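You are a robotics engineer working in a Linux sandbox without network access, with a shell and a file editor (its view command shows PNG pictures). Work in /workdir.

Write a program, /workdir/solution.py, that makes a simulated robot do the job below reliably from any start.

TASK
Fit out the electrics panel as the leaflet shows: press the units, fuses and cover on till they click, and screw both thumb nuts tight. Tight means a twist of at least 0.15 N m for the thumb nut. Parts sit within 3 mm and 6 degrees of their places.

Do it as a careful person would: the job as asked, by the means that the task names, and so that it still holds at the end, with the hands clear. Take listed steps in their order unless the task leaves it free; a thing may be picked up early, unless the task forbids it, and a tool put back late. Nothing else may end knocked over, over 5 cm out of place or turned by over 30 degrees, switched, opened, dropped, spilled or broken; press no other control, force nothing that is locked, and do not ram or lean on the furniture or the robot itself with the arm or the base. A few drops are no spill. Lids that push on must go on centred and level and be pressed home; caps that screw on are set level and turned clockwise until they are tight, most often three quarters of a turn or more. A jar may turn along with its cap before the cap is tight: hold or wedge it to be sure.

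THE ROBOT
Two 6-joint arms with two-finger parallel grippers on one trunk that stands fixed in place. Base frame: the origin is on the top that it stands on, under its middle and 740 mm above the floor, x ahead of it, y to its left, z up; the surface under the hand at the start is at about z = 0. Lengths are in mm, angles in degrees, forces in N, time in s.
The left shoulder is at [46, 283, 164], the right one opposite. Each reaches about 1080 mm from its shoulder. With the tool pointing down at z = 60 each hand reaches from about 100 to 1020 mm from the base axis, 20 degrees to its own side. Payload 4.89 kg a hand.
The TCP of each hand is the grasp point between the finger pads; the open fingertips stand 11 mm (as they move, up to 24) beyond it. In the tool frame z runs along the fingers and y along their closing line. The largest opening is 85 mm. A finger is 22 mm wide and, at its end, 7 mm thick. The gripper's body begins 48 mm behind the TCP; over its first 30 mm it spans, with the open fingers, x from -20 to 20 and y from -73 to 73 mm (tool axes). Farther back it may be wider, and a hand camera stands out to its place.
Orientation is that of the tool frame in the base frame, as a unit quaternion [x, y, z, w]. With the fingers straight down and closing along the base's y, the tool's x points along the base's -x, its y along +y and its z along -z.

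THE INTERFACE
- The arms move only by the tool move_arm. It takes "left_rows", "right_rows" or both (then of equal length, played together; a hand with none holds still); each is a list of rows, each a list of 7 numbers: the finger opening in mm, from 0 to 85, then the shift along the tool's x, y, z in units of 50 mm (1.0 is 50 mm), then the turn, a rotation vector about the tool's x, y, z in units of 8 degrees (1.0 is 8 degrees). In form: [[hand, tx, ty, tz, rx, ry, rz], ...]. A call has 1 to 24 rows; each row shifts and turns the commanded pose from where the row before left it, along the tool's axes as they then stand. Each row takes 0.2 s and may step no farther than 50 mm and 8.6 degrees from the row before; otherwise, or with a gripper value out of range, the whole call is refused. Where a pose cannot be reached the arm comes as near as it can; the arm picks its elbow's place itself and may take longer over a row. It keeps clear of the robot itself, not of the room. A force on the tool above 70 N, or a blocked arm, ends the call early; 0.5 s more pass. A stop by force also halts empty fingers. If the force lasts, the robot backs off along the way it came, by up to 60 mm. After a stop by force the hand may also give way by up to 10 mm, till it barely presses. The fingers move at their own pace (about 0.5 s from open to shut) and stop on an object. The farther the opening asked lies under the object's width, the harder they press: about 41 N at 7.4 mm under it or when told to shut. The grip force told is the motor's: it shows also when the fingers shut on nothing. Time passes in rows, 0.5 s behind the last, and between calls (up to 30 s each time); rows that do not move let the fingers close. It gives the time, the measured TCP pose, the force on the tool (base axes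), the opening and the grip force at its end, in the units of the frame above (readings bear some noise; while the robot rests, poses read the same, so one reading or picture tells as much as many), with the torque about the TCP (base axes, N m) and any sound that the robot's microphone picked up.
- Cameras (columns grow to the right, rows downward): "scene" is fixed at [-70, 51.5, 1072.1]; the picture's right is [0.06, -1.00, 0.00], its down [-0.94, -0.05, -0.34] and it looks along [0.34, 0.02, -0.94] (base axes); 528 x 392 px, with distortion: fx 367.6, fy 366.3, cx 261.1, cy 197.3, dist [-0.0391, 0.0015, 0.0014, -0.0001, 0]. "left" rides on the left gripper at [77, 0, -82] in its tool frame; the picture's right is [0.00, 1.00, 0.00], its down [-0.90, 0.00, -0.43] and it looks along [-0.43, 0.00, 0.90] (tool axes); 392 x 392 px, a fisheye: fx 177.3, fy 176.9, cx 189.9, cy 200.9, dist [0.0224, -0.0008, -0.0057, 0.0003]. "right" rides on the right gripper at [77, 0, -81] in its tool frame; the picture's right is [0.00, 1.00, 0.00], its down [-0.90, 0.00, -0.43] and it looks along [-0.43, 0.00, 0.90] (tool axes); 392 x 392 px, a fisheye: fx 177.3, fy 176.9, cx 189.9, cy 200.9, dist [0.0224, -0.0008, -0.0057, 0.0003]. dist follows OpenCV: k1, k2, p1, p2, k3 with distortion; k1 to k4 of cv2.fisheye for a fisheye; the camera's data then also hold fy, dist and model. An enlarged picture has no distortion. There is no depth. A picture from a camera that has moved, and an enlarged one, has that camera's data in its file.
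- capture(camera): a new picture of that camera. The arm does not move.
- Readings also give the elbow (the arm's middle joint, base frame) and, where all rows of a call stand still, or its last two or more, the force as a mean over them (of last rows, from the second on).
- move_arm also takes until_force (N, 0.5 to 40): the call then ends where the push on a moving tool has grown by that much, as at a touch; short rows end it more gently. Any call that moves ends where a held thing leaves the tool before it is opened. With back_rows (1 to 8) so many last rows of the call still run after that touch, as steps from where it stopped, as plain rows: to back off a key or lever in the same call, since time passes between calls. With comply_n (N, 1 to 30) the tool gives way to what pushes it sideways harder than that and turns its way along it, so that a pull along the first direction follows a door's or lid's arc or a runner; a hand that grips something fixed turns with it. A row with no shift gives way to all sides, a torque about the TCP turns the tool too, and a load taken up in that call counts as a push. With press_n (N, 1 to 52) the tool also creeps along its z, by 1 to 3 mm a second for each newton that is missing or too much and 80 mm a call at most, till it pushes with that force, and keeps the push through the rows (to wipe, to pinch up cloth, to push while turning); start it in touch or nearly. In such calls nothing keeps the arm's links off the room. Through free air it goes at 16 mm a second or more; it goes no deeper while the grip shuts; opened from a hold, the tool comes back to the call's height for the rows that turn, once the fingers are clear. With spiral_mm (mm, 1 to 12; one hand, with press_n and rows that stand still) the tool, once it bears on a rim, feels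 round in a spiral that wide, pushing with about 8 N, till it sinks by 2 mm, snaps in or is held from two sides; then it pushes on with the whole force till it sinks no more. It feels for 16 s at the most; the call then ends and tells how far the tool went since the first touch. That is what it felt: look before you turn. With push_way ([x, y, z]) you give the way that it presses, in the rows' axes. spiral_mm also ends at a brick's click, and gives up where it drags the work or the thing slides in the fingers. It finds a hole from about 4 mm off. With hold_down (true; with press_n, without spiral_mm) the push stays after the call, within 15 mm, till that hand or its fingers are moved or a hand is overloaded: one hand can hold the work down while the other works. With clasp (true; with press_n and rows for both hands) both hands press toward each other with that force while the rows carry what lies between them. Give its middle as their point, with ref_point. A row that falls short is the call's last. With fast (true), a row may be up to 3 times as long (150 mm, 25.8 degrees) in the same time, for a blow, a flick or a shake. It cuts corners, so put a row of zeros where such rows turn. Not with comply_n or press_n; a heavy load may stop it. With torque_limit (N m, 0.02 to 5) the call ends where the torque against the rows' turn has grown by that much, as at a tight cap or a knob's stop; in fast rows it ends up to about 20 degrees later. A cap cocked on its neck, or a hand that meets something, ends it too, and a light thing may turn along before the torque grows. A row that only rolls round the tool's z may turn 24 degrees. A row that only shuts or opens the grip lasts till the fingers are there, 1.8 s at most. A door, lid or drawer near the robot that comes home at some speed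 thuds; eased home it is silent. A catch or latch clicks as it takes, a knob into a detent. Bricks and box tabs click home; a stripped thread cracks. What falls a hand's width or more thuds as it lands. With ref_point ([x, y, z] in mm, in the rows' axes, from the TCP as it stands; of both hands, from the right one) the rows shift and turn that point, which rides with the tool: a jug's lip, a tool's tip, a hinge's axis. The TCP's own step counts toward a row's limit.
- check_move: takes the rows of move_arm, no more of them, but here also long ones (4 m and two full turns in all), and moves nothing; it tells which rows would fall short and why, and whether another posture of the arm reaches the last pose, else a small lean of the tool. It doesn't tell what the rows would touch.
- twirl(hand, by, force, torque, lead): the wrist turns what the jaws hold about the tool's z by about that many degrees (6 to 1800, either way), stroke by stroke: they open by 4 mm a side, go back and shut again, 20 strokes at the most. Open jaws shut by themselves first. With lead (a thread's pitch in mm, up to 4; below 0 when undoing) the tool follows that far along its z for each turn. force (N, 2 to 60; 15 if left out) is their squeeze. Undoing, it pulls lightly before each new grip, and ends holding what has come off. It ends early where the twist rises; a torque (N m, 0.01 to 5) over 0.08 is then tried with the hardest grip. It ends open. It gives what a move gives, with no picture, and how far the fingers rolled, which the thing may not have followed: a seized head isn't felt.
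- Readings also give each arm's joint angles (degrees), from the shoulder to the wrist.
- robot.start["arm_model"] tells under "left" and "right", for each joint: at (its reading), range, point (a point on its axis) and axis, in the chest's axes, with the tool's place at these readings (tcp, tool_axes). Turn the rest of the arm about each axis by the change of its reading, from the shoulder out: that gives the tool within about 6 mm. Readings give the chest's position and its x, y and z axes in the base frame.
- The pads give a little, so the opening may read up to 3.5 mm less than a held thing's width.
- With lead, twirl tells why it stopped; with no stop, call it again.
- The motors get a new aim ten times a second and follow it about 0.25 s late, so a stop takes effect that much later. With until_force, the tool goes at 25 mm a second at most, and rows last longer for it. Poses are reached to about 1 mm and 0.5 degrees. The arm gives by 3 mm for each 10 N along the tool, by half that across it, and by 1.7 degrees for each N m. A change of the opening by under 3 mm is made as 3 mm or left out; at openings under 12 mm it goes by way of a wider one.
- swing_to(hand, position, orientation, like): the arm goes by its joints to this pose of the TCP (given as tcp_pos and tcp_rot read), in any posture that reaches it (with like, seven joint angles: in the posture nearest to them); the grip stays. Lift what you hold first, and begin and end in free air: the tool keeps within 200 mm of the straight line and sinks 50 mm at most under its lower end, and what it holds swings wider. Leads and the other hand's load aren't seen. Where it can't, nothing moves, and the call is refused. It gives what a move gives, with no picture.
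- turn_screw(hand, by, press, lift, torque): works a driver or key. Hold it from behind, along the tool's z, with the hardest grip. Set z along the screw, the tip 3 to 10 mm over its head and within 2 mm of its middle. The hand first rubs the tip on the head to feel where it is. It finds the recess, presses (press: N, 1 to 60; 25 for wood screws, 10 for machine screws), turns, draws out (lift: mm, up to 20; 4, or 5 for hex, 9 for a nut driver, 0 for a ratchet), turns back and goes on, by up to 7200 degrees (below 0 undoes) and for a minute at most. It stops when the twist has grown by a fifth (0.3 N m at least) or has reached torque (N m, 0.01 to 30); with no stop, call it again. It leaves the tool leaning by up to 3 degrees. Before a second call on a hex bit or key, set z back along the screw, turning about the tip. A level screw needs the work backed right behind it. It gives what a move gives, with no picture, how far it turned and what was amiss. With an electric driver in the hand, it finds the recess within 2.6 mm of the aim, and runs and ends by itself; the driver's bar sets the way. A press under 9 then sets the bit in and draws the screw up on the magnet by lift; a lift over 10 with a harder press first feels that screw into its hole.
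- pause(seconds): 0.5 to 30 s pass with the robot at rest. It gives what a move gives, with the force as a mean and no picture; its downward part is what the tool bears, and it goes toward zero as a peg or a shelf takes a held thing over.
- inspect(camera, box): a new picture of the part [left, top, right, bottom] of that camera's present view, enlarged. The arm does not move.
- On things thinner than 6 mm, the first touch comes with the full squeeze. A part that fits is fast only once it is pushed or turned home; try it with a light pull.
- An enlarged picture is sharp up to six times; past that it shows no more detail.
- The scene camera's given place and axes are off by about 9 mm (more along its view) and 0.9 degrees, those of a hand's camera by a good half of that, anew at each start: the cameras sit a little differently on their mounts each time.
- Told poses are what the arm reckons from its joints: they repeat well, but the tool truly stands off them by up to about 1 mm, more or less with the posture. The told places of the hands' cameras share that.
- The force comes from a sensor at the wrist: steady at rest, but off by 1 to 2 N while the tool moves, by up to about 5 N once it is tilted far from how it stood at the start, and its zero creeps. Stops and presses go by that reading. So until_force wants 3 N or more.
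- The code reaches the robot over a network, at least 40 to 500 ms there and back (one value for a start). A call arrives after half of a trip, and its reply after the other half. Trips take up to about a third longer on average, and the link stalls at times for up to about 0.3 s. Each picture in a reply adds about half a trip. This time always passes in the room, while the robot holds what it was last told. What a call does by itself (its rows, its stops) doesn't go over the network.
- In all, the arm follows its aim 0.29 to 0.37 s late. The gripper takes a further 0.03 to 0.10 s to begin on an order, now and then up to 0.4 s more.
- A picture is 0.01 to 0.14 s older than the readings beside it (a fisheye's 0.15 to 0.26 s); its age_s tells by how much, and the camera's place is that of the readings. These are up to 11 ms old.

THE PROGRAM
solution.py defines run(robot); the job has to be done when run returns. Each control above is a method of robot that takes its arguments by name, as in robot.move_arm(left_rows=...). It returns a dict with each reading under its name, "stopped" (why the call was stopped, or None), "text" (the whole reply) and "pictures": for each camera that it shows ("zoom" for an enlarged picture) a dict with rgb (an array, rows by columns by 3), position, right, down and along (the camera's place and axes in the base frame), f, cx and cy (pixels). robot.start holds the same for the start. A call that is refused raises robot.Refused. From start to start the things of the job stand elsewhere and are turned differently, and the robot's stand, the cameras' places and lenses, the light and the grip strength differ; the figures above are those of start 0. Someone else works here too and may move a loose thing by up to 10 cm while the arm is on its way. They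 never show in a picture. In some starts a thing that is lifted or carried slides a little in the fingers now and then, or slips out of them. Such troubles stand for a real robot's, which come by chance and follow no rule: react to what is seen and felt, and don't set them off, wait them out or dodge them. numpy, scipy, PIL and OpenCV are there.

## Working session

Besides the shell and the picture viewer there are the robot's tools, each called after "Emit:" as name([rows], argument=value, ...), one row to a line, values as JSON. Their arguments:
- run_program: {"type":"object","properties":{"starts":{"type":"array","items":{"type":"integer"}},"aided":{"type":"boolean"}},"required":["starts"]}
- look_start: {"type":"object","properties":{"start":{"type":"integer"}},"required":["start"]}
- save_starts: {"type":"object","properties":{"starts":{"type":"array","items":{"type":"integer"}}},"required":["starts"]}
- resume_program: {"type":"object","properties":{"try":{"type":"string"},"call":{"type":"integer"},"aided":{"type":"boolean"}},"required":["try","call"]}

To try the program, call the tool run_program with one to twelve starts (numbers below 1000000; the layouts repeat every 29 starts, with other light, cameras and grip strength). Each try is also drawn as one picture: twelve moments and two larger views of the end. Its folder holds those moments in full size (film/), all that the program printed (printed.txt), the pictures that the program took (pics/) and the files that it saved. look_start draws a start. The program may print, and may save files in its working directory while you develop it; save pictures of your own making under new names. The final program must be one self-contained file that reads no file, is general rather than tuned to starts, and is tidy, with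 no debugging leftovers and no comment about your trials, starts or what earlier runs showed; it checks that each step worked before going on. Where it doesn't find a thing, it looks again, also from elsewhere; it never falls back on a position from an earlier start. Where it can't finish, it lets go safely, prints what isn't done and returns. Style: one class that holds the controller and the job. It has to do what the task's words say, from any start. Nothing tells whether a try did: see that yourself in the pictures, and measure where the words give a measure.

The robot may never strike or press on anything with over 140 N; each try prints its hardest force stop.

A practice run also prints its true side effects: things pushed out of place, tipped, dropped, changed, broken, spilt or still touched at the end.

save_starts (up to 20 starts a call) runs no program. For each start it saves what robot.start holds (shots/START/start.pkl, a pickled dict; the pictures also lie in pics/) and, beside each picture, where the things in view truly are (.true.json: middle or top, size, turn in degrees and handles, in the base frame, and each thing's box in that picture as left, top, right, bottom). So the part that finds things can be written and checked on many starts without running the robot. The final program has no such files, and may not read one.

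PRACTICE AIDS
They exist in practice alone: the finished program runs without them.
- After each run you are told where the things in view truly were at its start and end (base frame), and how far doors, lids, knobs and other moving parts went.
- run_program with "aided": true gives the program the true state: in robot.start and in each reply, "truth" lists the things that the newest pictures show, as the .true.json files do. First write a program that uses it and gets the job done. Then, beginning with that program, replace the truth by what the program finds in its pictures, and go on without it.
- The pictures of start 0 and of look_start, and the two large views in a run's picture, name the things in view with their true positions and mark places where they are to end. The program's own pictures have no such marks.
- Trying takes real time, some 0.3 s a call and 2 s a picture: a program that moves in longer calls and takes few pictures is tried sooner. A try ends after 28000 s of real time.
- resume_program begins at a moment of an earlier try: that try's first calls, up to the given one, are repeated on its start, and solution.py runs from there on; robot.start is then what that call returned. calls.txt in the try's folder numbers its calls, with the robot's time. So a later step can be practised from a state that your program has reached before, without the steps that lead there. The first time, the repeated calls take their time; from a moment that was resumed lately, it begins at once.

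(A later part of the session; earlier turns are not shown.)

```bash
cd /workdir; cat dev/src/c_arm.py dev/src/d_things.py
```

```text
# ----------------------------------------------------------------------------
# The robot's build. The right arm is the mirror image of the left one.
# ----------------------------------------------------------------------------

HANDS = ("left", "right")
OTHER = {"left": "right", "right": "left"}
SIDE = {"left": 1.0, "right": -1.0}
ARM_BASE = np.array([60.0, 420.0, 163.9])
UPPER_ARM, FOREARM, WRIST_ASIDE, WRIST_AHEAD, HAND_LENGTH = 425.0, 392.0, 134.0, 100.0, 242.0
JOINT_RANGE = np.array([[-166, 166], [-90, 108], [14, 160], [-62, 269], [12, 166], [-171, 171]], float)
JOINT_SWING = np.array([12.0, 12.0, 8.0, 5.0, 4.0, 3.0])  # mm that a degree of each joint moves the hand
FIXED_BALLS, TRUNK_BALLS, WRIST_BALLS = 7, 16, 32  # where base and shoulder end, the upper arm ends, the wrist begins
LEAST_REACH = 120.0  # with the wrist nearer to the base's axis the arm may flip over
TRAVEL_HEIGHT = 135.0  # clears any loose thing, wherever it may have been moved
NO_BALLS = np.zeros((0, 4))
RESTING = np.array([-32.0, -15.0, 105.0, 90.0, 90.0, 0.0])
STOWED = np.array([122.0, -15.0, 50.0, 35.0, 90.0, 60.0])
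ROOM = [box("mat", (3000, 3000), (-50, 0)), box("light", (3000, 100), (0, 2000), (0, 800)),
        box("light", (100, 3000), (0, 2000), (830, 0))]
UNSEEN = [box("dark", (800, 1400), (0, 160), (600, 0)), box("dark", (500, 1000), (0, 275), (750, 0))]
STAND = ([drum("dark", 112, (0, 60), sides=12), drum("dark", 90, (60, 85), sides=12),
          box("dark", (224, 56), (82, 105), (-38, 0)), box("dark", (170, 140), (780, 950), (-120, 0))]
         + placed([drum("dark", 40, (0, 760), sides=8)], frame((8, 0, 100), (-0.28, 0, 1), X))
         + [solid("dark", rings, ARM_BASE[:2] * [1, s], 16) for s in (1, -1)
            for rings in ([(0, 154, 154), (20, 154, 154), (60, 124, 124)], [(0, 124, 124), (235, 124, 124)])])


def arm_links(hand, joints):
    """For rows of joint angles: the tool's poses, and the arm's links as (start, end, radius, number of balls)."""
    q1, q2, q3, q4, q5, q6 = np.radians(np.atleast_2d(joints)).T[..., None]
    s = SIDE[hand]
    base = ARM_BASE * [1, s, 1] + 0 * q1
    out, aside = np.cos(q1) * X - s * np.sin(q1) * Y, -np.sin(q1) * X - s * np.cos(q1) * Y
    elbow = base + UPPER_ARM * (np.sin(q2) * out + np.cos(q2) * Z)
    wrist1 = elbow + FOREARM * (np.sin(q2 + q3) * out + np.cos(q2 + q3) * Z)
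    pitch = q2 + q3 - q4
    ahead, up = np.cos(pitch) * out - np.sin(pitch) * Z, np.sin(pitch) * out + np.cos(pitch) * Z
    wrist2 = wrist1 + WRIST_ASIDE * aside
    wrist3 = wrist2 + WRIST_AHEAD * ahead
    z = np.cos(q5) * aside - np.sin(q5) * up
    x = s * np.sin(q6) * np.cross(z, ahead) - np.cos(q6) * ahead
    tools = np.tile(np.eye(4), (len(z), 1, 1))
    tools[:, :3] = np.stack([x, np.cross(z, x), z, wrist3 + HAND_LENGTH * z], -1)
    links = [(base - 150 * Z, base + 15 * Z, 68, 4), (base + 70 * aside, base + 150 * aside, 66, 3),
             (base + 138 * aside, elbow + 138 * aside, 52, 9), (elbow, elbow + 150 * aside, 66, 4),
             (elbow, wrist1, 47, 9), (wrist1 - 15 * aside, wrist1 + 70 * aside, 46, 3),
             (wrist2 - 20 * ahead, wrist2 + 50 * ahead, 46, 3), (wrist3 - 20 * z, wrist3 + 100 * z, 46, 4)]
    return tools, links


def wrist_reach(joints):
    _, q2, q3, q4, _, _ = np.radians(joints).T
    return UPPER_ARM * np.sin(q2) + FOREARM * np.sin(q2 + q3) + WRIST_AHEAD * np.cos(q2 + q3 - q4)


def solve_arm(hand, T):
    """The joint angles that put the tool at T, elbow up; None if there are none within their ranges."""
    mirror = np.array([1, SIDE[hand], 1])
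    x, z = T[:3, 0] * mirror, T[:3, 2] * mirror
    wrist3 = T[:3, 3] * mirror - HAND_LENGTH * z - ARM_BASE
    radius = np.hypot(*wrist3[:2])
    if radius < np.hypot(WRIST_ASIDE, LEAST_REACH):
        return None
    bearing = np.arctan2(wrist3[1], wrist3[0]) + np.arcsin(WRIST_ASIDE / radius)
    out, aside = np.array([np.cos(bearing), np.sin(bearing), 0]), np.array([np.sin(bearing), -np.cos(bearing), 0])
    q5 = np.arccos(np.clip(z @ aside, -0.9999, 0.9999))
    up = (np.cos(q5) * aside - z) / np.sin(q5)
    pitch = np.arctan2(up @ out, up[2])
    ahead = np.cos(pitch) * out - np.sin(pitch) * Z
    wrist1 = wrist3 - WRIST_AHEAD * ahead
    u, v = wrist1 @ out, wrist1[2]
    bend = (u * u + v * v - UPPER_ARM ** 2 - FOREARM ** 2) / (2 * UPPER_ARM * FOREARM)
    if abs(bend) > 1:
        return None
    q3 = np.arccos(bend)
    q2 = np.arctan2(u, v) - np.arctan2(FOREARM * np.sin(q3), UPPER_ARM + FOREARM * bend)
    q6 = np.arctan2(x @ np.cross(z, ahead), -x @ ahead)
    middle = JOINT_RANGE.mean(1)
    q = (np.degrees([-bearing, q2, q3, q2 + q3 - pitch, q5, q6]) - middle + 180) % 360 - 180 + middle
    return q if np.all((q >= JOINT_RANGE[:, 0]) & (q <= JOINT_RANGE[:, 1])) else None


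def tip_reach(opening):
    """How far the fingertips stand beyond the TCP; they move on an arc."""
    return np.sqrt(57.15 ** 2 - (opening / 2 - 4.93) ** 2) - 32.75


def beam(start, end, width, thickness, pieces):
    """A link of the gripper between two points (y, z) of the tool frame, in pieces for closer tests."""
    a, b = np.r_[0, start], np.r_[0, end]
    cuts = np.linspace(-thickness / 2, np.linalg.norm(b - a) + thickness / 2, pieces + 1)
    return placed([box("dark", (width, thickness), z) for z in zip(cuts, cuts[1:])], frame(a, b - a, X))


def gripper(opening):
    """The solids of a hand in its tool frame: two pads, their carriers, the links, and four for body and camera."""
    inner, tip = opening / 2, tip_reach(opening)
    pivot = np.array([inner + 7.5, tip - 44.5])
    swing = np.radians(46) * (1 - opening / 85)
    knuckle = np.array([30.6 + 32 * np.cos(swing - 0.13), -84 + 32 * np.sin(swing - 0.13)])
    solids = [box("light", (22, 7.4), (tip - 37.5, tip), (0, s * (inner + 3.7))) for s in (1, -1)]
    solids += [box("dark", (16, 8), (tip - 40, tip - 7), (0, s * (inner + 10.5))) for s in (1, -1)]
    for s in (1, -1):
        heel = (pivot + [18, -6.5]) * [s, 1]
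        solids += (beam(pivot * [s, 1], heel, 28, 12, 1) + beam((13.2 * s, -78), pivot * [s, 1], 39, 12, 2)
                   + beam(heel, knuckle * [s, 1], 28, 13, 3))
    return solids + [solid("dark", [(-100, 75, 85), (-63, 36, 62)]), drum("dark", 84, (-200, -100), sides=12),
                     box("dark", (18, 35), (-128, -82), (-45, 0)), box("dark", (66, 30), (-122, -80), (68, 0))]


def fingers(opening, width):
    """The solids of a hand whose pads fill the room that they sweep in shutting to the width."""
    span, tip = (opening - width) / 2 + 7.4, tip_reach(width)
    return [box("light", (22, span), (tip - 37.5, tip), (0, s * (width + span) / 2)) for s in (1, -1)] + gripper(opening)[2:]


def pad_shape(opening):
    """The two pads as they look: a light plate under dark rubber, rounded at the tip."""
    inner, tip = opening / 2 + 0.1, tip_reach(opening)
    return shape([solid(colour, [(tip - back, width, b - a) for back, width in ((37.5, 22), (4.7, 22), (1.4, 19.2), (0, 12.6))],
                        (0, s * (inner + (a + b) / 2)))
                  for s in (1, -1) for colour, a, b in (("dark", 0, 1.45), ("light", 1.45, 6.6))], step=1)


def hand_balls(opening):
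    """Balls (x, y, z, radius) that wrap a hand."""
    inner, tip = opening / 2, tip_reach(opening)
    fingers = [(0, s * y, z, r) for s in (1, -1)
               for y, z, r in [(inner + 6, tip - 10, 16), (inner + 15, tip - 40, 24), (inner / 2 + 30, -70, 28)]]
    return np.array(fingers + [(0, 0, -100, 48), (-45, 0, -98, 34), (82, 0, -98, 30), (50, 0, -115, 25)])


def arm_balls(hand, joints, extra):
    """For rows of joint angles: the middles and the radii of balls that wrap the arm and the extra ones on its tool."""
    tools, links = arm_links(hand, joints)
    middles = [np.linspace(start, end, count, axis=1) for start, end, _, count in links]
    middles.append(extra[:, :3] @ tools[:, :3, :3].transpose(0, 2, 1) + tools[:, None, :3, 3])
    return np.concatenate(middles, 1), np.concatenate([np.full(count, r) for *_, r, count in links] + [extra[:, 3]])


def shaded(points, eye, middles, radii):
    """Which points the balls hide from the eye."""
    rays = points - eye
    shares = np.clip(rays @ (middles - eye).T / np.sum(rays ** 2, 1)[:, None], 0, 1)
    return (np.linalg.norm(eye + shares[..., None] * rays[:, None] - middles, axis=2) < radii).any(1)


def camera_pose(picture):
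    return frame(picture["position"], picture["along"], picture["right"])


def fisheye_window(lens, ray, radius):
    """The part of a fisheye's picture that shows a ball at the end of the ray, kept to what can be enlarged."""
    angle, half = np.arctan2(np.hypot(*ray[:2]), ray[2]), max(0.09, np.arctan(radius / np.linalg.norm(ray)))
    middle = unit(ray[:2]) * angle * (1 + sum(k * angle ** (2 * i + 2) for i, k in enumerate(lens["dist"])))
    for _ in range(60):
        corner = np.abs(middle) + half
        if corner.max() > 1.03 or np.tan(min(np.hypot(*corner), 1.5)) * unit(corner).max() > 2.05:
            middle = middle * 0.97
    corners = (middle + [[-half], [half]]) * lens["f"] + [lens["cx"], lens["cy"]]
    return corners.clip(0, len(lens["rgb"])).round().astype(int).ravel().tolist()


# ----------------------------------------------------------------------------
# The things of the job. The panel's frame lies on the table under its middle,
# x toward the leaflet. A part's frame has z up and x across as it is fitted.
# ----------------------------------------------------------------------------

BOARD_TOP, PANEL_TOP, SOCKET_TOP, BLOCK_TOP, TRAY_TOP, STUD_TOP = 12.0, 32.0, 44.0, 46.0, 54.0, 140.0
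SOCKETS = {"ignition unit": ((58, -85), (14.2, 30.2)), "regulator": ((4, -85), (16.2, 20.2)),
           "flasher": ((-52, -105), (11.2, 16.2)), "relay": ((-52, -40), (20.2, 20.2))}
SLOTS = {"red": (-48, 108), "blue": (-48, 84), "yellow": (-48, 60), "green": (-48, 36)}
BLOCK, TRAY = (-48, 72), (50, 55)
STUDS = [(50, 126), (50, -16)]
PLUG_LENGTH, BLADE_LENGTH = 9.0, 7.0

PANEL = shape(
    [box("light", np.add(hole, 10.2), (PANEL_TOP, SOCKET_TOP), at) for at, hole in SOCKETS.values()]
    + [box("light", (28, 98.2), (37.5, BLOCK_TOP), BLOCK), box("light", (38, 108), (PANEL_TOP, 37.5), BLOCK),
       box("dark", (54.2, 121.2), (PANEL_TOP, TRAY_TOP), TRAY)]
    + [drum("light", 6.2, (PANEL_TOP + 12, STUD_TOP), at, sides=16) for at in STUDS],
    [mark(hole, SOCKET_TOP, at, colour="dark") for at, hole in SOCKETS.values()]
    + [mark((47.8, 114.8), TRAY_TOP, TRAY, colour="dark")]
    + [mark((14.8, 2.2), BLOCK_TOP, at, colour="dark") for at in SLOTS.values()]
    + [mark((11.5, 17.5), PANEL_TOP, (-76, at[1]), colour=colour) for colour, at in SLOTS.items()]
    + [mark((9.6, 9.6), 33.7, (x, y), 12, colour="light") for x in (80, -80) for y in (130, -130)], patch=4)
BOARD = ([box("red", (190, 290), (BOARD_TOP, PANEL_TOP - 1)), box("dark", (182, 282), (BOARD_TOP, PANEL_TOP)), box("wood", (310, 740), (0, BOARD_TOP), (-20, 0)),
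          box("wood", (32, 160), (BOARD_TOP, 20), (-140, 262))]
         + [box(colour, (13, 19), (BOARD_TOP, PANEL_TOP + 0.1), (-76, at[1])) for colour, at in SLOTS.items()]
         + [box("wood", (40, 8), (BOARD_TOP, 22), (-15, y)) for y in (222, 302)]
         + [box("wood", np.add(SOCKETS[name][1], 14), (BOARD_TOP, 22), at) for name, at in
            zip(SOCKETS, [(75, -225), (75, -320), (-20, -320), (-20, -225)])])
PLATE = shape([box("dark", (178, 278), (PANEL_TOP - 1, PANEL_TOP))], patch=14)
LEAFLET_FOOT, LEAFLET = (shape(placed([box("light", (length, 420), (-3, 0), (length / 2, 0))], pose(Z * 2, turn(Y * -54))), patch=12)
                         for length in (60, 325))
BASKET = shape([solid("orange", [(0, 280, 210), (85, 300, 230)]), box("blue", (190, 150), (0, 120))], patch=16)


def plug(name):
    size = np.subtract(SOCKETS[name][1], 0.2)
    return solid("dark", [(0, *(size - 2)), (2, *size), (PLUG_LENGTH + 0.5, *size)])


def fuse(colour):
    return ([box(colour, (19, 4.7), (BLADE_LENGTH, 17.5)), box(colour, (18.8, 6), (17, 19.3))]
            + [box("light", (5.4, 0.6), (0, BLADE_LENGTH + 0.5), (x, 0)) for x in (4.6, -4.6)])


SHAPES = {
    "ignition unit": shape([box("blue", (24.2, 62.1), (9, 51), rounding=3.2), plug("ignition unit")],
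                           [mark((17, 55), 51, colour="dark")], 2.5, 5, True),
    "regulator": shape([box("light", (26, 46), (9, 33)), plug("regulator")]
                       + [box("light", (26, 2.2), (32.5, 43), (0, 6.25 * (i - 3.5))) for i in range(8)], (), 2.5, 5.3, True),
    "flasher": shape([solid("orange", [(14, 30, 30), (40, 30, 30), (43, 25.8, 25.8)], sides=20),
                      drum("dark", 29.9, (9, 14)), plug("flasher")], (), 2.3, 5, True),
    "relay": shape([box("dark", (28, 28), (9, 37), rounding=2), plug("relay")], (), 2, 3.5, True),
    **{colour + " fuse": shape(fuse(colour), [mark((1.6, 1.6), 19.3, (x, 0), colour="light") for x in (5.5, -5.5)], 1.2, 2.2, True) for colour in SLOTS},
    "cover": shape([box("dark", (35, 105), (0, 25.7))], [mark((28.6, 98.6), 0, facing=-1, colour="dark")], 3.5, 6, True),
    "battery": shape([box("light", (46, 113), (0, 72.9)), box("blue", (46, 113), (72, 85), rounding=1),
                      box("red", (10, 13), (84, 91), (-16.5, 47)), box("dark", (10, 13), (84, 91), (-16.5, -47))],
                     (), 4, 9, True),
    "clamp bar": shape([box("light", (18.2, 164), (0, 8))],
                       [mark((6.5, 6.5), z, (0, y), 12, way, "dark") for y in (71, -71) for z, way in ((8, 1), (0, -1))], 4, 5, True),
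    "thumb nut": shape([drum("dark", 23, (4, 14), sides=16), drum("dark", 13.5, (0, 4.5), sides=16)],
                       [mark((6.6, 6.6), z, sides=12, facing=way, colour="dark") for z, way in ((14, 1), (0, -1))], 1.7, 3.5, True),
}


def new_parts():
    """The parts in the leaflet's order. Each has the spot of the panel that its underside goes to, the heights at
    which it enters and sits, in how many turned positions it fits, and the pairs of faces that it can be held by."""
    def part(name, spot, mouth, height, turns, *holds):
        model = SHAPES[name]
        middles = np.linspace(-1, 1, int(model.size.max() / np.sort(model.size)[1] + 0.8) + 2)[1:-1]
        long = np.eye(3)[model.size.argmax()] * model.size.max() / 2
        balls = middles[:, None] * long * 1.3
        radius = np.linalg.norm(model.hull[:, None] - balls, axis=2).min(1).max()
        return Record(name=name, shape=model, radius=np.linalg.norm(model.hull, axis=1).max(), holds=holds,
                      balls=np.c_[balls, np.full(len(balls), radius)], pose=None, hand=None, in_hand=None, fitted=False,
                      seat=pose((*spot, height + model.size[2] / 2)), depth=mouth - height,
                      turns=[pose(rotation=turn(Z * a)) for a in range(0, 360, 360 // turns)])

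    def hold(bearing, width, breadth, low, high):
        return Record(axis=turn(Z * bearing) @ X, width=width, breadth=breadth, low=low, high=high)

    plugged, spots = (SOCKET_TOP, SOCKET_TOP - PLUG_LENGTH), {name: spot for name, (spot, _) in SOCKETS.items()}
    return [part("ignition unit", spots["ignition unit"], *plugged, 2, hold(0, 24, 56, 12, 49), hold(90, 62, 18, 12, 49)),
            part("regulator", spots["regulator"], *plugged, 2, hold(0, 26, 46, 9, 43), hold(90, 46, 26, 9, 43)),
            part("flasher", spots["flasher"], *plugged, 2, hold(0, 30, 0, 9, 40)),
            part("relay", spots["relay"], *plugged, 4, hold(0, 28, 24, 11, 35), hold(90, 28, 24, 11, 35)),
            *[part(colour + " fuse", spot, BLOCK_TOP, BLOCK_TOP - BLADE_LENGTH, 2, hold(90, 6, 19, 7, 19.3), hold(0, 19, 4.7, 7, 19.3))
              for colour, spot in SLOTS.items()],
            part("cover", BLOCK, BLOCK_TOP, 37.5, 2, hold(0, 35, 105, 0, 25.5)),
            part("battery", TRAY, TRAY_TOP, PANEL_TOP, 1, hold(0, 46, 113, 0, 85)),
            part("clamp bar", TRAY, STUD_TOP, PANEL_TOP + 85, 2, hold(0, 18, 164, 0, 8)),
            *[part("thumb nut", spot, STUD_TOP, PANEL_TOP + 93, 24, hold(0, 23, 0, 4, 14)) for spot in STUDS]]


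def distinct(part, poses):
    """Leaves out the poses that are much like an earlier one."""
    kept, turns = [], np.array(part.turns)
    for T in poses:
        if all(np.linalg.norm(turn_of(inverse(other) @ T @ turns), axis=1).min() > 14 for other in kept):
            kept.append(T)
    return kept


PANEL_SPOTS = [(0, -80, 40), (-10, 72, 40)]
FIRST_SURVEY = [("left", (450, 100)), ("left", (450, 330)), ("left", (320, 260)), ("right", (450, -170)),
                ("right", (450, -400)), ("right", (320, -330)), ("right", (200, -100)), ("right", (210, 170))]
```

```bash
cd /workdir; cat dev/src/e_regions.py dev/src/f_grasp.py
```

```text
# ----------------------------------------------------------------------------
# Finding shapes by their colours. A sight is a view whose pixels tell, for each
# colour, how much they speak for (+1) or against (-1) a surface of that colour.
# ----------------------------------------------------------------------------

COLOUR_WEIGHTS = np.float32([  # for each of the COLOURS, the weights of the terms in colour_terms
    (6.9, 7.8, 14.5, -1.8, -20.8, -3.3, 12.5, 0.1, 18.9, 1.2, 3.7, -0.8, -1.0, 3.9, 5.1, -1.2),
    (4.8, 6.4, -2.6, -0.9, -15.5, 2.9, 6.2, 8.0, -9.6, -0.1, 7.4, 1.9, -0.9, 1.1, 3.8, 2.2),
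    (-0.6, 0.0, 13.2, -0.7, 7.1, -0.4, -1.1, 5.4, 10.3, -3.0, 1.6, 3.3, -0.2, -1.0, -5.9, 0.5),
    (-1.6, 4.4, 7.9, -0.1, 6.5, -1.1, 5.4, 6.0, 5.0, 2.5, 1.3, 2.1, -0.4, -1.4, -2.1, 0.7),
    (-2.9, -1.5, -3.4, 5.8, 1.9, -1.4, 7.7, -20.5, 0.5, 5.4, -4.5, -3.4, 1.5, 0.6, -1.2, 1.5),
    (-4.5, -5.1, -7.5, -1.1, 6.6, 3.5, -6.1, -1.2, 3.4, -4.3, -9.1, 0.7, 1.9, -4.1, 2.4, 0.9),
    (-3.8, -6.7, -2.3, -2.4, 8.9, 2.4, 6.3, 6.6, 1.5, -4.2, -1.6, 5.4, -0.2, 0.6, 3.1, 1.6),
    (2.5, -18.9, -4.9, -1.0, -2.4, -1.9, -7.6, -15.9, -8.5, -3.5, -1.8, -1.0, -0.7, 4.8, 1.7, -4.1),
    (-0.8, 13.7, -14.8, 2.2, 7.7, -0.7, -23.3, 11.3, -21.5, 5.9, 3.1, -8.2, 0.0, -4.6, -6.9, -2.1)])
GROUND = [COLOURS.index("mat"), COLOURS.index("wood")]
GROUND_CHROMA = np.array([(-0.21, -0.15), (0.18, -0.26)])


def chroma(rgb):
    """Two numbers for the colour, whatever the brightness, and one for the brightness."""
    logs = np.log(rgb.astype(np.float32) + 12)
    return logs @ np.float32([[1, 0, 1 / 3], [-1, -1, 1 / 3], [0, 1, 1 / 3]])


def colour_cast(views):
    """How the colours of the mat and the board differ in these pictures from those under white light."""
    pixels = np.vstack([chroma(view.rgb[::6, ::6]).reshape(-1, 3)[:, :2] for view in views])
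    cast = np.zeros(2)
    for width in (0.12, 0.09, 0.07, 0.06, 0.06):
        misses = pixels[:, None] - GROUND_CHROMA - cast
        weights = np.exp(-np.sum(misses ** 2, 2) / (2 * width ** 2))
        cast += np.einsum("ij,ijk->k", weights, misses) / weights.sum()
    return cast


def colour_terms(view, cast):
    """For each pixel: terms made of its colour, its brightness and that of the ground round it."""
    c = chroma(cv2.GaussianBlur(view.rgb, (0, 0), 0.8)) - np.float32([*cast, 4.7])
    few = c[::8, ::8]
    ground = np.exp(-np.sum((few[..., None, :2] - GROUND_CHROMA) ** 2, -1) / (2 * 0.06 ** 2))
    sums = np.dstack([(ground * (few[..., 2:] - [-0.15, 0.15])).sum(-1), ground.sum(-1)])
    sums = cv2.GaussianBlur(sums, (0, 0), 8) + 0.2 * sums.mean((0, 1)) + [0, 1e-3]
    lit = cv2.resize(np.float32(sums[..., 0] / sums[..., 1]), c.shape[1::-1])
    u, v, b = np.moveaxis(c, -1, 0)
    s, d = np.hypot(u, v), b - lit
    return np.dstack([np.ones_like(u), u, v, b, s, d, u * u, u * v, v * v, u * b, v * b, s * b, b * b, u * d, v * d, d * d])


def evidence(view, cast):
    if "evidence" not in view.tones:
        merit = colour_terms(view, cast) @ COLOUR_WEIGHTS.T
        shares = np.exp(merit - merit.max(-1, keepdims=True))
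        shares /= shares.sum(-1, keepdims=True)
        ground = shares[..., GROUND].sum(-1, keepdims=True)
        odds = np.log((shares + 0.02) / (ground + 0.3 * (1 - ground - shares).clip(0) + 0.02))
        view.tones["evidence"] = np.ascontiguousarray((odds / 3).clip(-1, 1).transpose(2, 0, 1)[:GROUND[0]])
    return view.tones["evidence"]


def sight(view, cast, point, radius, blur, solids, size=96):
    """The evidence round the point, blurred by so many mm. What the robot or the solids hide counts for nothing,
    nor does their colour where they lie behind."""
    eye = view.camera[:3, 3]
    distance = np.linalg.norm(point - eye)
    camera = frame(eye, point - eye, view.camera[:3, 0])
    grid = np.stack(np.meshgrid(*[np.linspace(-radius, radius, size)] * 2), -1)
    plane = point + grid @ camera[:3, :2].T
    uv = project(view, plane)
    some = plane[1::3, 1::3].reshape(-1, 3)
    blind = hidden(some, eye, view.screens, 2.0) | shaded(some, eye, *view.arms)
    known = np.ones((GROUND[0], len(some)), bool)
    for s in solids:
        if gaps(eye + np.linspace(0, 1.8, 25)[:, None] * (point - eye), [s]).min() < 1.5 * radius + 20:
            front = hidden(some, eye, [s], 1.0)
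            blind |= front
            if COLOURS.index(s.colour) < len(known):
                known[COLOURS.index(s.colour)] &= ~hidden(eye + 1.8 * (some - eye), eye, [s], 1.0)

    def full(mask):
        return mask.reshape(size // 3, -1).repeat(3, 0).repeat(3, 1)

    shown = in_picture(view, uv, 1) & ~full(blind)
    shown[[0, -1]] = shown[:, [0, -1]] = False
    maps = [sample(plain, uv) * shown for plain in evidence(view, cast)]
    maps = [np.dstack([np.where(full(sure), one, np.minimum(one, 0)), shown & full(sure)]) for one, sure in zip(maps, known)]
    maps = [cv2.GaussianBlur(np.float32(one), (0, 0), blur * size / (2 * radius)) for one in maps]
    shades = sample(tone(view, max(0.8, 0.7 * radius / size * view.f / distance)), uv)
    du, dv = (cv2.Sobel(shades, cv2.CV_32F, *order) / 8 for order in ((1, 0), (0, 1)))
    streaks = np.dstack([np.sum(dv * dv - du * du, 2), -2 * np.sum(du * dv, 2)])
    streaks *= (shown / (np.sum(du * du + dv * dv, 2) + 0.07 ** 2))[..., None]
    sigma = blur * size / (2 * radius)
    return Record(f=distance * (size - 1) / (2 * radius), size=size, camera=camera, distance=distance,
                  streaks=cv2.GaussianBlur(streaks, (0, 0), sigma) * np.hypot(sigma, 1), maps=np.vstack(maps), shown=shown[size // 3:-size // 3, size // 3:-size // 3].mean())


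def seen_in(s, poses, points):
    """The poses in the sight's frame, the direction toward its eye in theirs, and the points' pixels and nearness."""
    A = np.float32(inverse(s.camera) @ poses)
    v = A[:, :3, :3] @ points.T + A[:, :3, 3:]
    toward = unit(-np.einsum("mij,mi->mj", A[:, :3, :3], v.mean(2))).astype(np.float32)
    near = 1 / np.maximum(v[:, 2], 1)
    u, w = ((v[:, i] * near * np.float32(s.f) + np.float32(s.size - 1) / 2).clip(0, s.size - 1) for i in (0, 1))
    return A, toward, u, w, near


def coverage(skin, poses, sights):
    """For each pose: the evidence summed over the shape as the sights show it, and the area that they show."""
    total = np.zeros((len(poses), 2))
    for s in sights:
        _, toward, u, w, near = seen_in(s, poses, skin.points)
        areas = np.maximum(toward @ skin.facing.T, 0) * skin.seen[(toward @ DIRECTIONS.T).argmax(1)] * near ** 2
        found = cv2.remap(s.maps, u, w + np.float32(skin.colours * s.size), cv2.INTER_LINEAR)
        total += (areas[:, None] @ found)[:, 0] * s.distance ** 2
    return total.T


def likeness(sketch, poses, sights):
    """For each pose: how well the streaks in the sights run along the shape's edges (1 at best)."""
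    total = np.zeros(len(poses))
    for s in sights:
        A, toward, u, w, _ = seen_in(s, poses, sketch.points)
        du, dw = np.moveaxis(A[:, :2, :3] @ sketch.ways.T, 1, 0)
        found = cv2.remap(s.streaks, u, w, cv2.INTER_LINEAR)
        along = (found[..., 0] * (du * du - dw * dw) + found[..., 1] * 2 * du * dw) / (du * du + dw * dw + 1e-6)
        lengths = sketch.lengths[(toward @ DIRECTIONS.T).argmax(1)]
        total += np.sum(lengths * along.clip(-0.3, 1), 1) / (0.7 * lengths.sum(1) + 0.3 * sketch.usual)
    return total / len(sights)


def jittered(poses, spread, random):
    steps = random.normal(size=(len(poses), 6)) * spread * random.uniform(0.2, 1.2, (len(poses), 1))
    result = poses.copy()
    result[:, :3, :3] = turn(steps[:, 3:]) @ poses[:, :3, :3]
    result[:, :3, 3] += steps[:, :3]
    return result


def climb(merit, poses, spread, counts, random, tries=6):
    """Improves ever fewer of the best poses by ever smaller random steps. Returns them, the best first."""
    merits = merit(poses)
    for count, scale in zip(counts, np.geomspace(1, 0.25, len(counts))):
        best = np.argsort(-merits)[:count]
        poses, merits = poses[best], merits[best]
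        trials = jittered(poses.repeat(tries, 0), np.multiply(spread, scale), random)
        gains = merit(trials).reshape(-1, tries)
        better = gains.max(1) > merits
        poses[better] = trials.reshape(-1, tries, 4, 4)[better, gains.argmax(1)[better]]
        merits = np.maximum(merits, gains.max(1))
    return poses[np.argsort(-merits)], -np.sort(-merits)


# ----------------------------------------------------------------------------
# Ways to hold a part. A grasp is the tool's pose in the part's frame.
# ----------------------------------------------------------------------------

HALF_TURN = pose(rotation=turn(Z * 180))


def face_of(part, hold):
    """A grid over the face that a pad may press on, in the plane through the part's middle."""
    up = hold.low + (np.arange(16) + 0.5) / 16 * (hold.high - hold.low) - part.shape.size[2] / 2
    across = ((np.arange(21) + 0.5) / 21 - 0.5) * (hold.breadth or 8)
    return up[:, None, None] * Z + across[:, None] * np.cross(Z, hold.axis)


def firmness(part, hold, tools):
    """How well these grasps hold: more for a large patch under the pads, less for one beside the part's middle."""
    inside = np.einsum("nij,abj->nabi", np.linalg.inv(tools)[:, :3], np.insert(face_of(part, hold), 3, 1, axis=2))
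    aside = inside[..., 0]
    under = (np.abs(aside) < 11) & (inside[..., 2] < tip_reach(hold.width))
    if not hold.breadth:
        under &= under.all(2, keepdims=True)
    area = under.mean((1, 2)) * (hold.high - hold.low) * (hold.breadth or 8)
    lever = np.sum(aside * under, (1, 2)) / (under.sum((1, 2)) + 1e-9) + np.einsum("ni,ni->n", tools[:, :3, 0], tools[:, :3, 3])
    return np.where(area > 14, 0.5 * np.log(area.clip(1, 400) / 400) - np.abs(lever) / 25, -np.inf)


def grasps_of(part, hold, way, centred=False):
    """Grasps by a pair of faces with the fingers along the way, at all depths and places that hold."""
    R = frame((0, 0, 0), way, np.cross(hold.axis, way))[:3, :3]
    aside, _, along = (face_of(part, hold).reshape(-1, 3) @ R).T
    bites = [bite for bite in np.geomspace(3, 28, 14) if bite < np.ptp(along) + 6]
    places = [0] if centred else aside.mean() + np.linspace(-1, 1, 15) * min(np.ptp(aside) / 2 + 8, 35)
    tools = np.array([pose(R @ (s, 0, along.min() + bite - tip_reach(hold.width)), R) for bite in bites for s in places])
    worth = firmness(part, hold, tools)
    return Record(hold=hold, tools=tools[worth > -np.inf], worth=worth[worth > -np.inf])


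def holds_of(part, axis, count):
    """The part's pairs of faces; of a round one, that many from this axis on."""
    if part.holds[0].breadth:
        return part.holds
    return [Record(**{**vars(part.holds[0]), "axis": turn(Z * 180 * i / count) @ axis}) for i in range(count)]


def top_grasps(part, axis):
    """The grasps from above by which a part can be fitted."""
    return [grasps_of(part, hold, -Z, centred=True) for hold in holds_of(part, axis, 2)]


def room_beside(hold, tools, other):
    """The gaps between fingers that hold a part at each of the tools and those that come for it by the other grasps."""
    mine, theirs = gripper(hold.width)[:4], fingers(other.hold.width + 10, other.hold.width)[:4]
    poses = np.linalg.inv(tools)[:, None] @ other.tools
    crossing = angle_between(poses[..., :3, 2], Z) < 55
    return np.where(crossing, -np.inf, separation(theirs, poses.reshape(-1, 4, 4), mine).reshape(crossing.shape))


def handover_worth(gap):
    return np.where(gap > 0.6, 0.35 * np.log(gap.clip(0.1, 4) / 4), -np.inf)


def onward_worth(part, hold, tools):
    """How well the other hand could take the part from above out of each of these grasps."""
    return np.max([(other.worth + handover_worth(room_beside(hold, tools, other))).max(1) for other in top_grasps(part, hold.axis)], 0)
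```

```bash
cd /workdir; cat dev/src/m_move.py dev/src/n_look.py
```

```text
class PanelFitter:
    """Fits out the electrics panel. A step that fails raises RuntimeError and is tried again."""

    def __init__(self, robot):
        self.robot = robot
        self.reading = robot.start
        self.random = np.random.default_rng(0)
        self.aim = {hand: self.tool(hand) for hand in HANDS}
        self.jaws = {hand: 85.0 for hand in HANDS}
        self.held = {hand: None for hand in HANDS}
        self.lens = {hand: robot.start["pictures"][hand] for hand in HANDS}
        self.told_mount = {hand: inverse(self.tool(hand)) @ camera_pose(self.lens[hand]) for hand in HANDS}
        self.mount = dict(self.told_mount)
        self.fixtures = {"room": ROOM + STAND, "unseen": UNSEEN}
        self.cast, self.panel = {}, {}
        self.parts = new_parts()

    # ------------------------------------------------------------------------
    # Readings and plain moves
    # ------------------------------------------------------------------------

    def tool(self, hand):
        return pose(self.reading[hand + "_tcp_pos"], Rotation.from_quat(self.reading[hand + "_tcp_rot"]).as_matrix())

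    def joints(self, hand):
        return np.delete(np.array(self.reading[hand + "_joint angles"], float), 2)

    def opening(self, hand):
        return self.reading[hand + "_opening"]

    def force(self, hand):
        return np.array(self.reading.get(hand + "_mean force") or self.reading[hand + "_contact_force"], float)

    def call(self, control, **arguments):
        try:
            self.reading = getattr(self.robot, control)(**arguments)
        except self.robot.Refused as refusal:
            raise RuntimeError(f"{control} was refused: {refusal}") from refusal
        return self.reading

    def take_aim(self, hand):
        """After a call that ended by feel, the aim is where the tool would spring to without its load."""
        T = self.tool(hand)
        self.aim[hand] = moved(T, -T[:3, :3] @ (self.force(hand) @ T[:3, :3] * [0.15, 0.15, 0.3]))

    def follow(self, hand, poses, **options):
        """Plays the poses as rows. Returns why that stopped, or None."""
        for first in range(0, len(poses), 24):
            some = poses[first:first + 24]
            steps = [inverse(A) @ B for A, B in zip([self.aim[hand]] + some, some)]
            rows = [np.r_[self.jaws[hand], step[:3, 3] / 50, turn_of(step) / 8].tolist() for step in steps]
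            stopped = self.call("move_arm", **{hand + "_rows": rows}, **options)["stopped"]
            self.aim[hand] = some[-1]
            if stopped or "press_n" in options:
                self.take_aim(hand)
            if stopped:
                return stopped
        return None

    def line(self, A, B, step=48.0):
        change = difference(B, A)
        count = int(max(np.linalg.norm(change[:3]) / step, np.linalg.norm(change[3:]) / min(8.0, step / 3))) + 1
        return [nudged(A, change * (i + 1) / count) for i in range(count)]

    def travel(self, hand, poses, exact):
        """Moves through free air. If it has to be exact, what is left over at the end is made up for."""
        goal = poses[-1]
        for _ in range(3):
            stopped = self.follow(hand, poses + [goal] * (exact < 2))
            if stopped:
                raise RuntimeError(f"the {hand} hand was stopped: {stopped}")
            miss = difference(goal, self.tool(hand))
            if max(np.linalg.norm(miss[:3]), np.linalg.norm(miss[3:])) <= exact:
                return
            self.aim[hand] = self.tool(hand)
            poses = self.line(self.aim[hand], goal)
        if np.linalg.norm(miss[:3]) > exact + 4:
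            raise RuntimeError(f"the {hand} hand falls short")

    def slide(self, hand, T, step=48.0, exact=4.0):
        self.travel(hand, self.line(self.aim[hand], T, step), exact)

    def rest(self, hand, rows=2):
        self.follow(hand, [self.aim[hand]] * rows)

    def grip(self, hand, opening):
        self.jaws[hand] = float(np.clip(opening, 0, 85))
        self.rest(hand, 1)
        return self.opening(hand)

    def feel(self, hand, T, force=4.0, step=2.0):
        """Goes toward T till it touches something. Tells whether it did."""
        return self.follow(hand, self.line(self.aim[hand], T, step), until_force=force) is not None

    # ------------------------------------------------------------------------
    # Keeping clear of things
    # ------------------------------------------------------------------------

    def obstacles(self, but=None, near=None):
        """The solids of all that is known, or of what is near (a point, a distance)."""
        solids = [s for group in self.fixtures.values() for s in group]
        for part in self.parts:
            if part.pose is not None and part is not but and not part.hand:
                solids += placed(part.shape.solids, part.pose)
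        return [s for s in solids if near is None or gaps(near[0], [s]) < near[1]]

    def load_balls(self, hand):
        balls, part = hand_balls(self.opening(hand)), self.held[hand]
        if part:
            balls = np.vstack([balls, np.c_[apply(part.in_hand, part.balls[:, :3]), part.balls[:, 3]]])
        return balls

    def room(self, hand, joints, balls, solids, other=None):
        """For rows of joint angles: the least gap from the arm and the balls on its tool to the solids, itself and the other arm."""
        middles, radii = arm_balls(hand, joints, balls)
        least = (gaps(middles[:, FIXED_BALLS:], solids) - radii[FIXED_BALLS:]).min(1)
        pairs = [(slice(WRIST_BALLS, None), middles[:, :TRUNK_BALLS], radii[:TRUNK_BALLS])]
        if other is not None:
            pairs.append((slice(None), *arm_balls(OTHER[hand], other, self.load_balls(OTHER[hand]))))
        for mine, theirs, their_radii in pairs:
            apart = np.linalg.norm(middles[:, mine, None] - theirs[:, None], axis=-1)
            least = np.minimum(least, (apart - radii[mine, None] - their_radii).min((1, 2)))
        return least

    def route(self, hand, goal):
        """Joint angles along a clear way to the goal: above all loose things, over the top, or by a detour."""
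        start, around = self.joints(hand), (self.load_balls(hand), self.obstacles(), self.joints(OTHER[hand]))
        ends = self.room(hand, [start, goal], *around)

        def clear(corners, wanted):
            way = np.vstack([np.linspace(a, b, int(np.abs((b - a) * JOINT_SWING).max() / 12) + 2)
                             for a, b in zip(corners, corners[1:])])
            tools = arm_links(hand, way)[0][:, :3, 3]
            margin = np.minimum(*(end - 2 + np.linalg.norm(tools - at, axis=1) / 8
                                  for end, at in zip(ends, tools[[0, -1]]))).clip(None, wanted)
            fine = wrist_reach(way).min() >= min(LEAST_REACH, wrist_reach(start)) - 5 and all(
                (self.room(hand, way[i::4], *around) >= margin[i::4]).all() for i in range(4))
            return way if fine else None

        def raised(q, height):
            T = arm_links(hand, q)[0][0]
            q_up = solve_arm(hand, moved(T, Z * max(height - T[2, 3], 0)))
            return q if q_up is None else q_up

        def tries():
            for height in (TRAVEL_HEIGHT, 190, 250, 330, 450):
                yield [start, raised(start, height), raised(goal, height), goal], 22
            for spread in np.linspace(5, 45, 160):
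                ups = [raised(q, self.random.uniform(TRAVEL_HEIGHT, 400)) for q in (start, goal)]
                detour = ups[0] + (ups[1] - ups[0]) * self.random.random(6) + self.random.normal(0, spread, 6) * self.random.random()
                yield [start, ups[0], detour.clip(*JOINT_RANGE.T), ups[1], goal], np.interp(spread, (15, 35), (22, 8))

        return next((way for way in itertools.starmap(clear, tries()) if way is not None), None)

    def go(self, hand, T, opening=None, exact=4.0):
        """Takes the tool to T by a clear way, and then sets the fingers."""
        goal = solve_arm(hand, T)
        way = None if goal is None else self.route(hand, goal)
        if way is None:
            raise RuntimeError(f"there is no clear way for the {hand} hand")
        poses, last = [], self.aim[hand]
        tools = list(arm_links(hand, way)[0][:-1]) + [T]
        for here, ahead in zip(tools, tools[1:]):
            if len(self.line(last, ahead)) > 1:
                poses += self.line(last, here)
                last = here
        self.travel(hand, poses + self.line(last, T), exact)
        if opening not in (None, self.jaws[hand]):
            self.grip(hand, opening)

    def park(self, hand, joints=RESTING):
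        if np.abs(self.joints(hand) - joints).max() > 3:
            self.go(hand, arm_links(hand, joints)[0][0])

    def make_room(self, hand, point):
        """Takes the other arm out of the way of work at the point."""
        other = OTHER[hand]
        if np.linalg.norm(point[:2] - ARM_BASE[:2] * [1, SIDE[other]]) < 430:
            self.park(other, STOWED)
        elif self.joints(other)[0] < 100:
            self.park(other)

    # ------------------------------------------------------------------------
    # Pictures
    # ------------------------------------------------------------------------

    def look(self, hand, point, radius):
        """An enlarged picture, from where the hand is, of a ball round the point."""
        window = fisheye_window(self.lens[hand], apply(inverse(self.tool(hand) @ self.mount[hand]), point), radius)
        picture = self.robot.inspect(camera=hand, box=window)["pictures"]["zoom"]
        tool = camera_pose(picture) @ inverse(self.told_mount[hand])
        return Record(rgb=picture["rgb"], f=picture["f"], centre=np.array([picture["cx"], picture["cy"]]),
                      hand=hand, tool=tool, camera=tool @ self.mount[hand], tones={},
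                      screens=placed(gripper(self.opening(hand))[:-1], tool), arms=self.arms_in_view(hand, self.joints(hand)))

    def arms_in_view(self, hand, joints):
        own = arm_balls(hand, joints, NO_BALLS)
        other = arm_balls(OTHER[hand], self.joints(OTHER[hand]), hand_balls(self.opening(OTHER[hand])))
        return np.vstack([own[0][0, :TRUNK_BALLS], other[0][0]]), np.r_[own[1][:TRUNK_BALLS], other[1]]

    def camera_at(self, hand, position, yaw):
        """The pose, fingers down, that puts the hand's camera at the position."""
        T = pointing_down((0, 0, 0), yaw)
        return moved(T, position - (T @ self.mount[hand])[:3, 3])

    def vantages(self, hand, point, radius, count, part):
        """Tool poses from which the hand's camera sees a ball round the point from different sides."""
        options = []
        for yaw, bearing, slant, farther in itertools.product(range(0, 360, 30), (0, -50, 50, -95, 95), (28, 12), (0, 80)):
            way = turn(Z * (yaw + bearing)) @ turn(Y * -slant) @ Z
            T = self.camera_at(hand, point + (225 + radius / 2 + farther) * way, yaw)
            q = solve_arm(hand, T)
            if q is not None:
                aside = angle_between(-way, (T @ self.mount[hand])[:3, 2]) + radius / 3
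                options.append((T, q, way, slant / 4 - farther / 10 - 2 * max(aside - 45, 0)))
        if not options:
            return []
        poses, joints, ways, merits = (np.array(column) for column in zip(*options))
        merits[self.room(hand, joints, hand_balls(85), self.obstacles(), self.joints(OTHER[hand])) < 24] = -np.inf
        ring = point + np.c_[outline(6) * radius * 0.6, np.full(6, 5)]
        tall = [s for s in self.obstacles(but=part) if s.corners[..., 2].max() > 60]
        chosen, last, spread = [], self.joints(hand), np.full(len(poses), 42.0)
        while len(chosen) < count:
            worth = merits + spread - np.abs((joints - last) * JOINT_SWING).max(1) / (30 if chosen else 60)
            best = worth.argmax()
            if worth[best] < -60:
                break
            eye = (poses[best] @ self.mount[hand])[:3, 3]
            merits[best] = -np.inf
            if np.mean(hidden(ring, eye, tall) | shaded(ring, eye, *self.arms_in_view(hand, joints[best]))) < 0.3:
                chosen.append(poses[best])
                last, spread = joints[best], np.minimum(spread, angle_between(ways, ways[best]))
        return chosen

    def survey(self, stations):
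        """Pictures of the table from above, two from each station (a hand and its camera's place)."""
        views = []
        for hand, place in stations:
            self.make_room(hand, np.array(place))
            self.go(hand, self.camera_at(hand, np.array([*place, 400.0]), 0), 85, exact=1.9)
            views += [self.look(hand, np.array([*place, 0.0]) + [30, aside, 0], 175) for aside in (-135, 135)]
        return views

    def panel_views(self, hand, panel):
        """Pairs of pictures of the panel, with the hand turned differently for each."""
        self.make_room(hand, panel[:3, 3])
        pairs = []
        for yaw, ahead, aside in ((-75, -25, 120), (-15, -70, -50), (25, -70, 40), (95, -5, -120)):
            place = apply(panel, (ahead, -aside * SIDE[hand], 300))
            self.go(hand, self.camera_at(hand, place, -yaw * SIDE[hand]), 85, exact=1.9)
            pairs.append([self.look(hand, apply(panel, spot), 95) for spot in PANEL_SPOTS])
        return pairs

    def sights(self, views, point, radius, blur, solids=(), size=96):
        """The sights of the point in those views that show it."""
        views = [view for view in views if in_picture(view, project(view, point), -radius * view.f / 900)]
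        sights = [sight(view, self.cast[view.hand], point, radius, blur, solids, size) for view in views]
        return [s for s in sights if s.shown > 0.15]

    def find_fixture(self, model, views, middle, spread, solids):
        """Where a big thing that stands level is, within the spread (x, y, yaw) of the middle."""
        point = middle + model.hull.mean(0)
        sights = self.sights(views, point, max(spread) + max(model.size) / 2 + 30, 5, solids, 144)
        poses = np.array([pose(middle + [x, y, 0], turn(Z * yaw))
                          for x, y, yaw in self.random.uniform(-1, 1, (500, 3)) * spread])
        scale = coverage(model.skin, poses, sights)[1].mean() + 1000

        def merit(some):
            astray = (np.abs(np.c_[some[:, :2, 3] - middle[:2], turn_of(some)[:, 2]]) - spread).clip(0).sum(1)
            return coverage(model.skin, some, sights)[0] / scale + 2 * likeness(model.sketch, some, sights) - astray / 10

        poses, merits = climb(merit, poses, (16, 16, 0, 0, 0, 3), (24, 16, 10, 8, 6, 4, 4, 3, 3), self.random)
        return poses[0], merits[0]

    def calibrate(self, hand, panel, pairs):
        """Finds from the pairs of views how the hand's camera truly sits, and the panel as this arm reckons it."""
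        seen = []
        for views in pairs:
            sights = [s for view, spot in zip(views, PANEL_SPOTS)
                      for s in self.sights([view], apply(panel, spot), 105, 1.5, size=144)]
            poses = jittered(panel[None].repeat(300, 0), (8, 8, 8, 0.2, 0.2, 1.5), self.random)
            poses, _ = climb(lambda some: coverage(PANEL.skin, some, sights)[0], poses, (2.5, 2.5, 4, 0.3, 0.3, 0.8),
                             (12, 8, 6, 4, 4, 3, 3, 3), self.random)
            T, borne = fit_edges(PANEL, poses[0], views, (2.5, 2, 1.5, 1, 1, 0.8), play=0.05, slack=(30,) * 6)
            if borne > 0.4:
                seen.append((views[0].tool, inverse(views[0].camera) @ T))
        if len(seen) < 3:
            raise RuntimeError(f"the {hand} camera did not make out the panel")

        def unpack(x):
            return nudged(self.told_mount[hand], x[:6]), pose((x[6], x[7], 0), turn(Z * x[8]))

        def misses(x):
            mount, T = unpack(x)
            return np.concatenate([difference(tool @ mount @ there, T) / ([0.6] * 3 + [0.12] * 3) for tool, there in seen]
                                  + [x[:6] / ([8] * 3 + [0.7] * 3)] + [(apply(mount @ there, tips) - tips).ravel() / 0.15 for there in pads])

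        pads, tips = [], np.array([[0, 30, 10], [0, -30, 10]])
        x = least_squares(misses, np.r_[np.zeros(6), panel[:2, 3], turn_of(panel)[2]]).x
        self.mount[hand] = unpack(x)[0]
        for opening in (66, 50):
            self.grip(hand, opening)
            self.rest(hand)
            view = self.look(hand, self.tool(hand)[:3, 3], 48)
            view.screens = []
            T, borne = self.refit(pad_shape(self.opening(hand)), view.tool, view, 1.2, (2, 2, 2, 0.3, 0.3, 0.3))
            self.say("pads", hand, round(borne, 2), difference(inverse(view.tool) @ T, np.eye(4)))
            if borne > 0.5:
                pads.append(inverse(view.camera) @ T)
        self.mount[hand], self.panel[hand] = unpack(least_squares(misses, x).x)

    def refit(self, model, T, view, reach, slack):
        """Fits a shape that is nearly at T to one view. The slack is along the axes of the tool that took it."""
        shifts = np.vstack([np.zeros(2), outline(6) * 1.4 * reach]) @ view.camera[:3, :2].T
        fits = [fit_edges(model, T, [view], reach * np.array([1.4, 1, 0.8, 0.6, 0.5]), 0.05, slack, view.tool[:3, :3], moved(T, shift))
                for shift in shifts]
        return max(fits, key=lambda fit: fit[1] - 0.004 * np.sum((difference(fit[0], T)[:3] / max(slack[:3])) ** 2))

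    def settled(self, model, poses, ground):
        """The poses raised or lowered till the shape rests on the ground."""
        points = model.hull[::len(model.hull) // 60 + 1] @ poses[:, :3, :3].transpose(0, 2, 1) + poses[:, None, :3, 3]
        result = poses.copy()
        result[:, 2, 3] -= (points[..., 2] - heights(points, ground)).min(1)
        return result

    def guesses(self, model, point, spread, count):
        """Ways in which a part may lie near the point: mostly on one of its faces, else leaning."""
        faces = np.array([turn(v) for v in ((0, 0, 0), (0, 0, 0), (180, 0, 0), (90, 0, 0), (-90, 0, 0), (0, 90, 0), (0, -90, 0))])
        leans = self.random.normal(0, 25, (count, 3)) * (self.random.random((count, 1)) < 0.6)
        poses = np.tile(pose(point), (count, 1, 1))
        poses[:, :3, :3] = (turn(Z * self.random.uniform(0, 360, (count, 1))) @ turn(leans)
                            @ faces[self.random.integers(len(faces), size=count)])
        poses[:, :2, 3] += self.random.normal(0, spread / 2, (count, 2))
        return poses

    def search(self, part, views, point, spread, fine):
        """The pose near the point that best explains the views, and how well it does (0 to 1)."""
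        model, radius = part.shape, part.radius
        solids = self.obstacles(but=part, near=(point, 250))
        ground = [s for s in solids if gaps(point, [s]) < radius + spread + 10 and s.corners[..., 2].max() < point[2] + radius]
        screens = [s for s in solids if COLOURS.index(s.colour) not in GROUND]
        sights = self.sights(views, point, 1.25 * radius + spread + 5, radius / 14, screens)
        if not sights:
            return None, 0.0
        scale = len(sights) * np.prod(model.size) ** (2 / 3)

        def merit(poses):
            hovering = poses[:, 2, 3] - self.settled(model, poses, ground)[:, 2, 3]
            return coverage(model.skin, poses, sights)[0] / scale + 1.5 * likeness(model.sketch, poses, sights) - 0.2 * np.log1p((hovering / (4 + radius / 8)) ** 2)

        poses = self.settled(model, self.guesses(model, point, spread, 700), ground)
        step = radius / 10 + spread / 5
        poses, merits = climb(merit, poses, (step, step, step, 14, 14, 14), (70, 50, 40, 30, 24, 20, 16, 16), self.random)
        if not fine:
            gain, area = coverage(model.skin, poses[:1], sights)
            shown = area[0] / (area[0] + 0.1 * scale)
            return poses[0], shown * (0.4 * gain[0] / (area[0] + 1) + likeness(model.sketch, poses[:1], sights)[0] * min(scale / (area[0] + 1), 2))
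        views = [Record(**{**vars(view), "screens": view.screens + screens}) for view in views]
        reaches = np.array([3, 2.2, 1.6, 1.2, 1, 0.8]) * np.clip(radius / 25, 0.6, 1.4)
        fits = [fit_edges(model, T, views, reaches) for T in distinct(part, poses)[:5]]
        scores = np.array([borne for _, borne in fits]) + 0.3 * merit(np.array([T for T, _ in fits]))
        return fits[scores.argmax()]

    def blobs(self, part, views):
        """Places where the views show a patch of about the part's size and colour, the clearest first."""
        skin, solids, size = part.shape.skin, self.obstacles(but=part), np.sort(part.shape.size)
        areas = np.bincount(skin.colours, np.linalg.norm(skin.facing, axis=1))
        floors = [s for s in solids if s.corners[..., 2].max() < 60]
        found = []
        for view, colour in itertools.product(views, np.flatnonzero(areas > 0.2 * areas.sum())):
            eye, shown = view.camera[:3, 3], evidence(view, self.cast[view.hand])[colour].clip(0)
            for s in solids[len(ROOM):] + view.screens:
                corners = s.corners.reshape(-1, 3)
                alike = s.colour == COLOURS[colour] or corners[:, 2].max() > 80 or {s.colour, COLOURS[colour]} == {"dark", "light"}
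                if alike and apply(inverse(view.camera), corners)[:, 2].min() > 20:
                    cv2.fillConvexPoly(shown, cv2.convexHull(project(view, corners).astype(np.int32)), 0)
            sigma = np.sqrt(size[1] * size[2]) / 3 * view.f / eye[2]
            response = cv2.GaussianBlur(shown, (0, 0), sigma) - cv2.GaussianBlur(shown, (0, 0), 2 * sigma)
            peaks = np.argwhere((response > 0.04) & (response == cv2.dilate(response, np.ones((9, 9)))))
            rays = np.c_[(peaks[:, ::-1] - view.centre) / view.f, np.ones(len(peaks))] @ view.camera[:3, :3].T
            points = eye + rays * (10 - eye[2]) / rays[:, 2:]
            points = eye + rays * (heights(points, floors)[:, None] + (size[0] + size[1]) / 4 - eye[2]) / rays[:, 2:]
            right_edge = self.panel["right"][1, 3] - 570
            fine = (points[:, 0] > 20) & (points[:, 1] > right_edge) & ~shaded(points, eye, *view.arms) & (gaps(points, solids) > -3)
            found += zip(response[tuple(peaks[fine].T)], points[fine])
        places = []
        for _, point in sorted(found, key=lambda blob: -blob[0]):
            if all(np.linalg.norm(point - other) > 0.7 * part.radius + 4 for other in places):
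                places.append(point)
        return places

    def spot_parts(self, views):
        """Finds roughly how the missing parts lie, the large ones first so that nothing small is seen in them."""
        for part in sorted(self.parts, key=lambda part: -part.radius):
            if part.pose is None:
                results = []
                for point in self.blobs(part, views)[:5]:
                    results.append(self.search(part, views, point, 3 + part.radius / 4, fine=False))
                T, quality = max(results, key=lambda result: result[1], default=(None, 0))
                part.pose, part.results = T if quality > 0.3 else None, results
```

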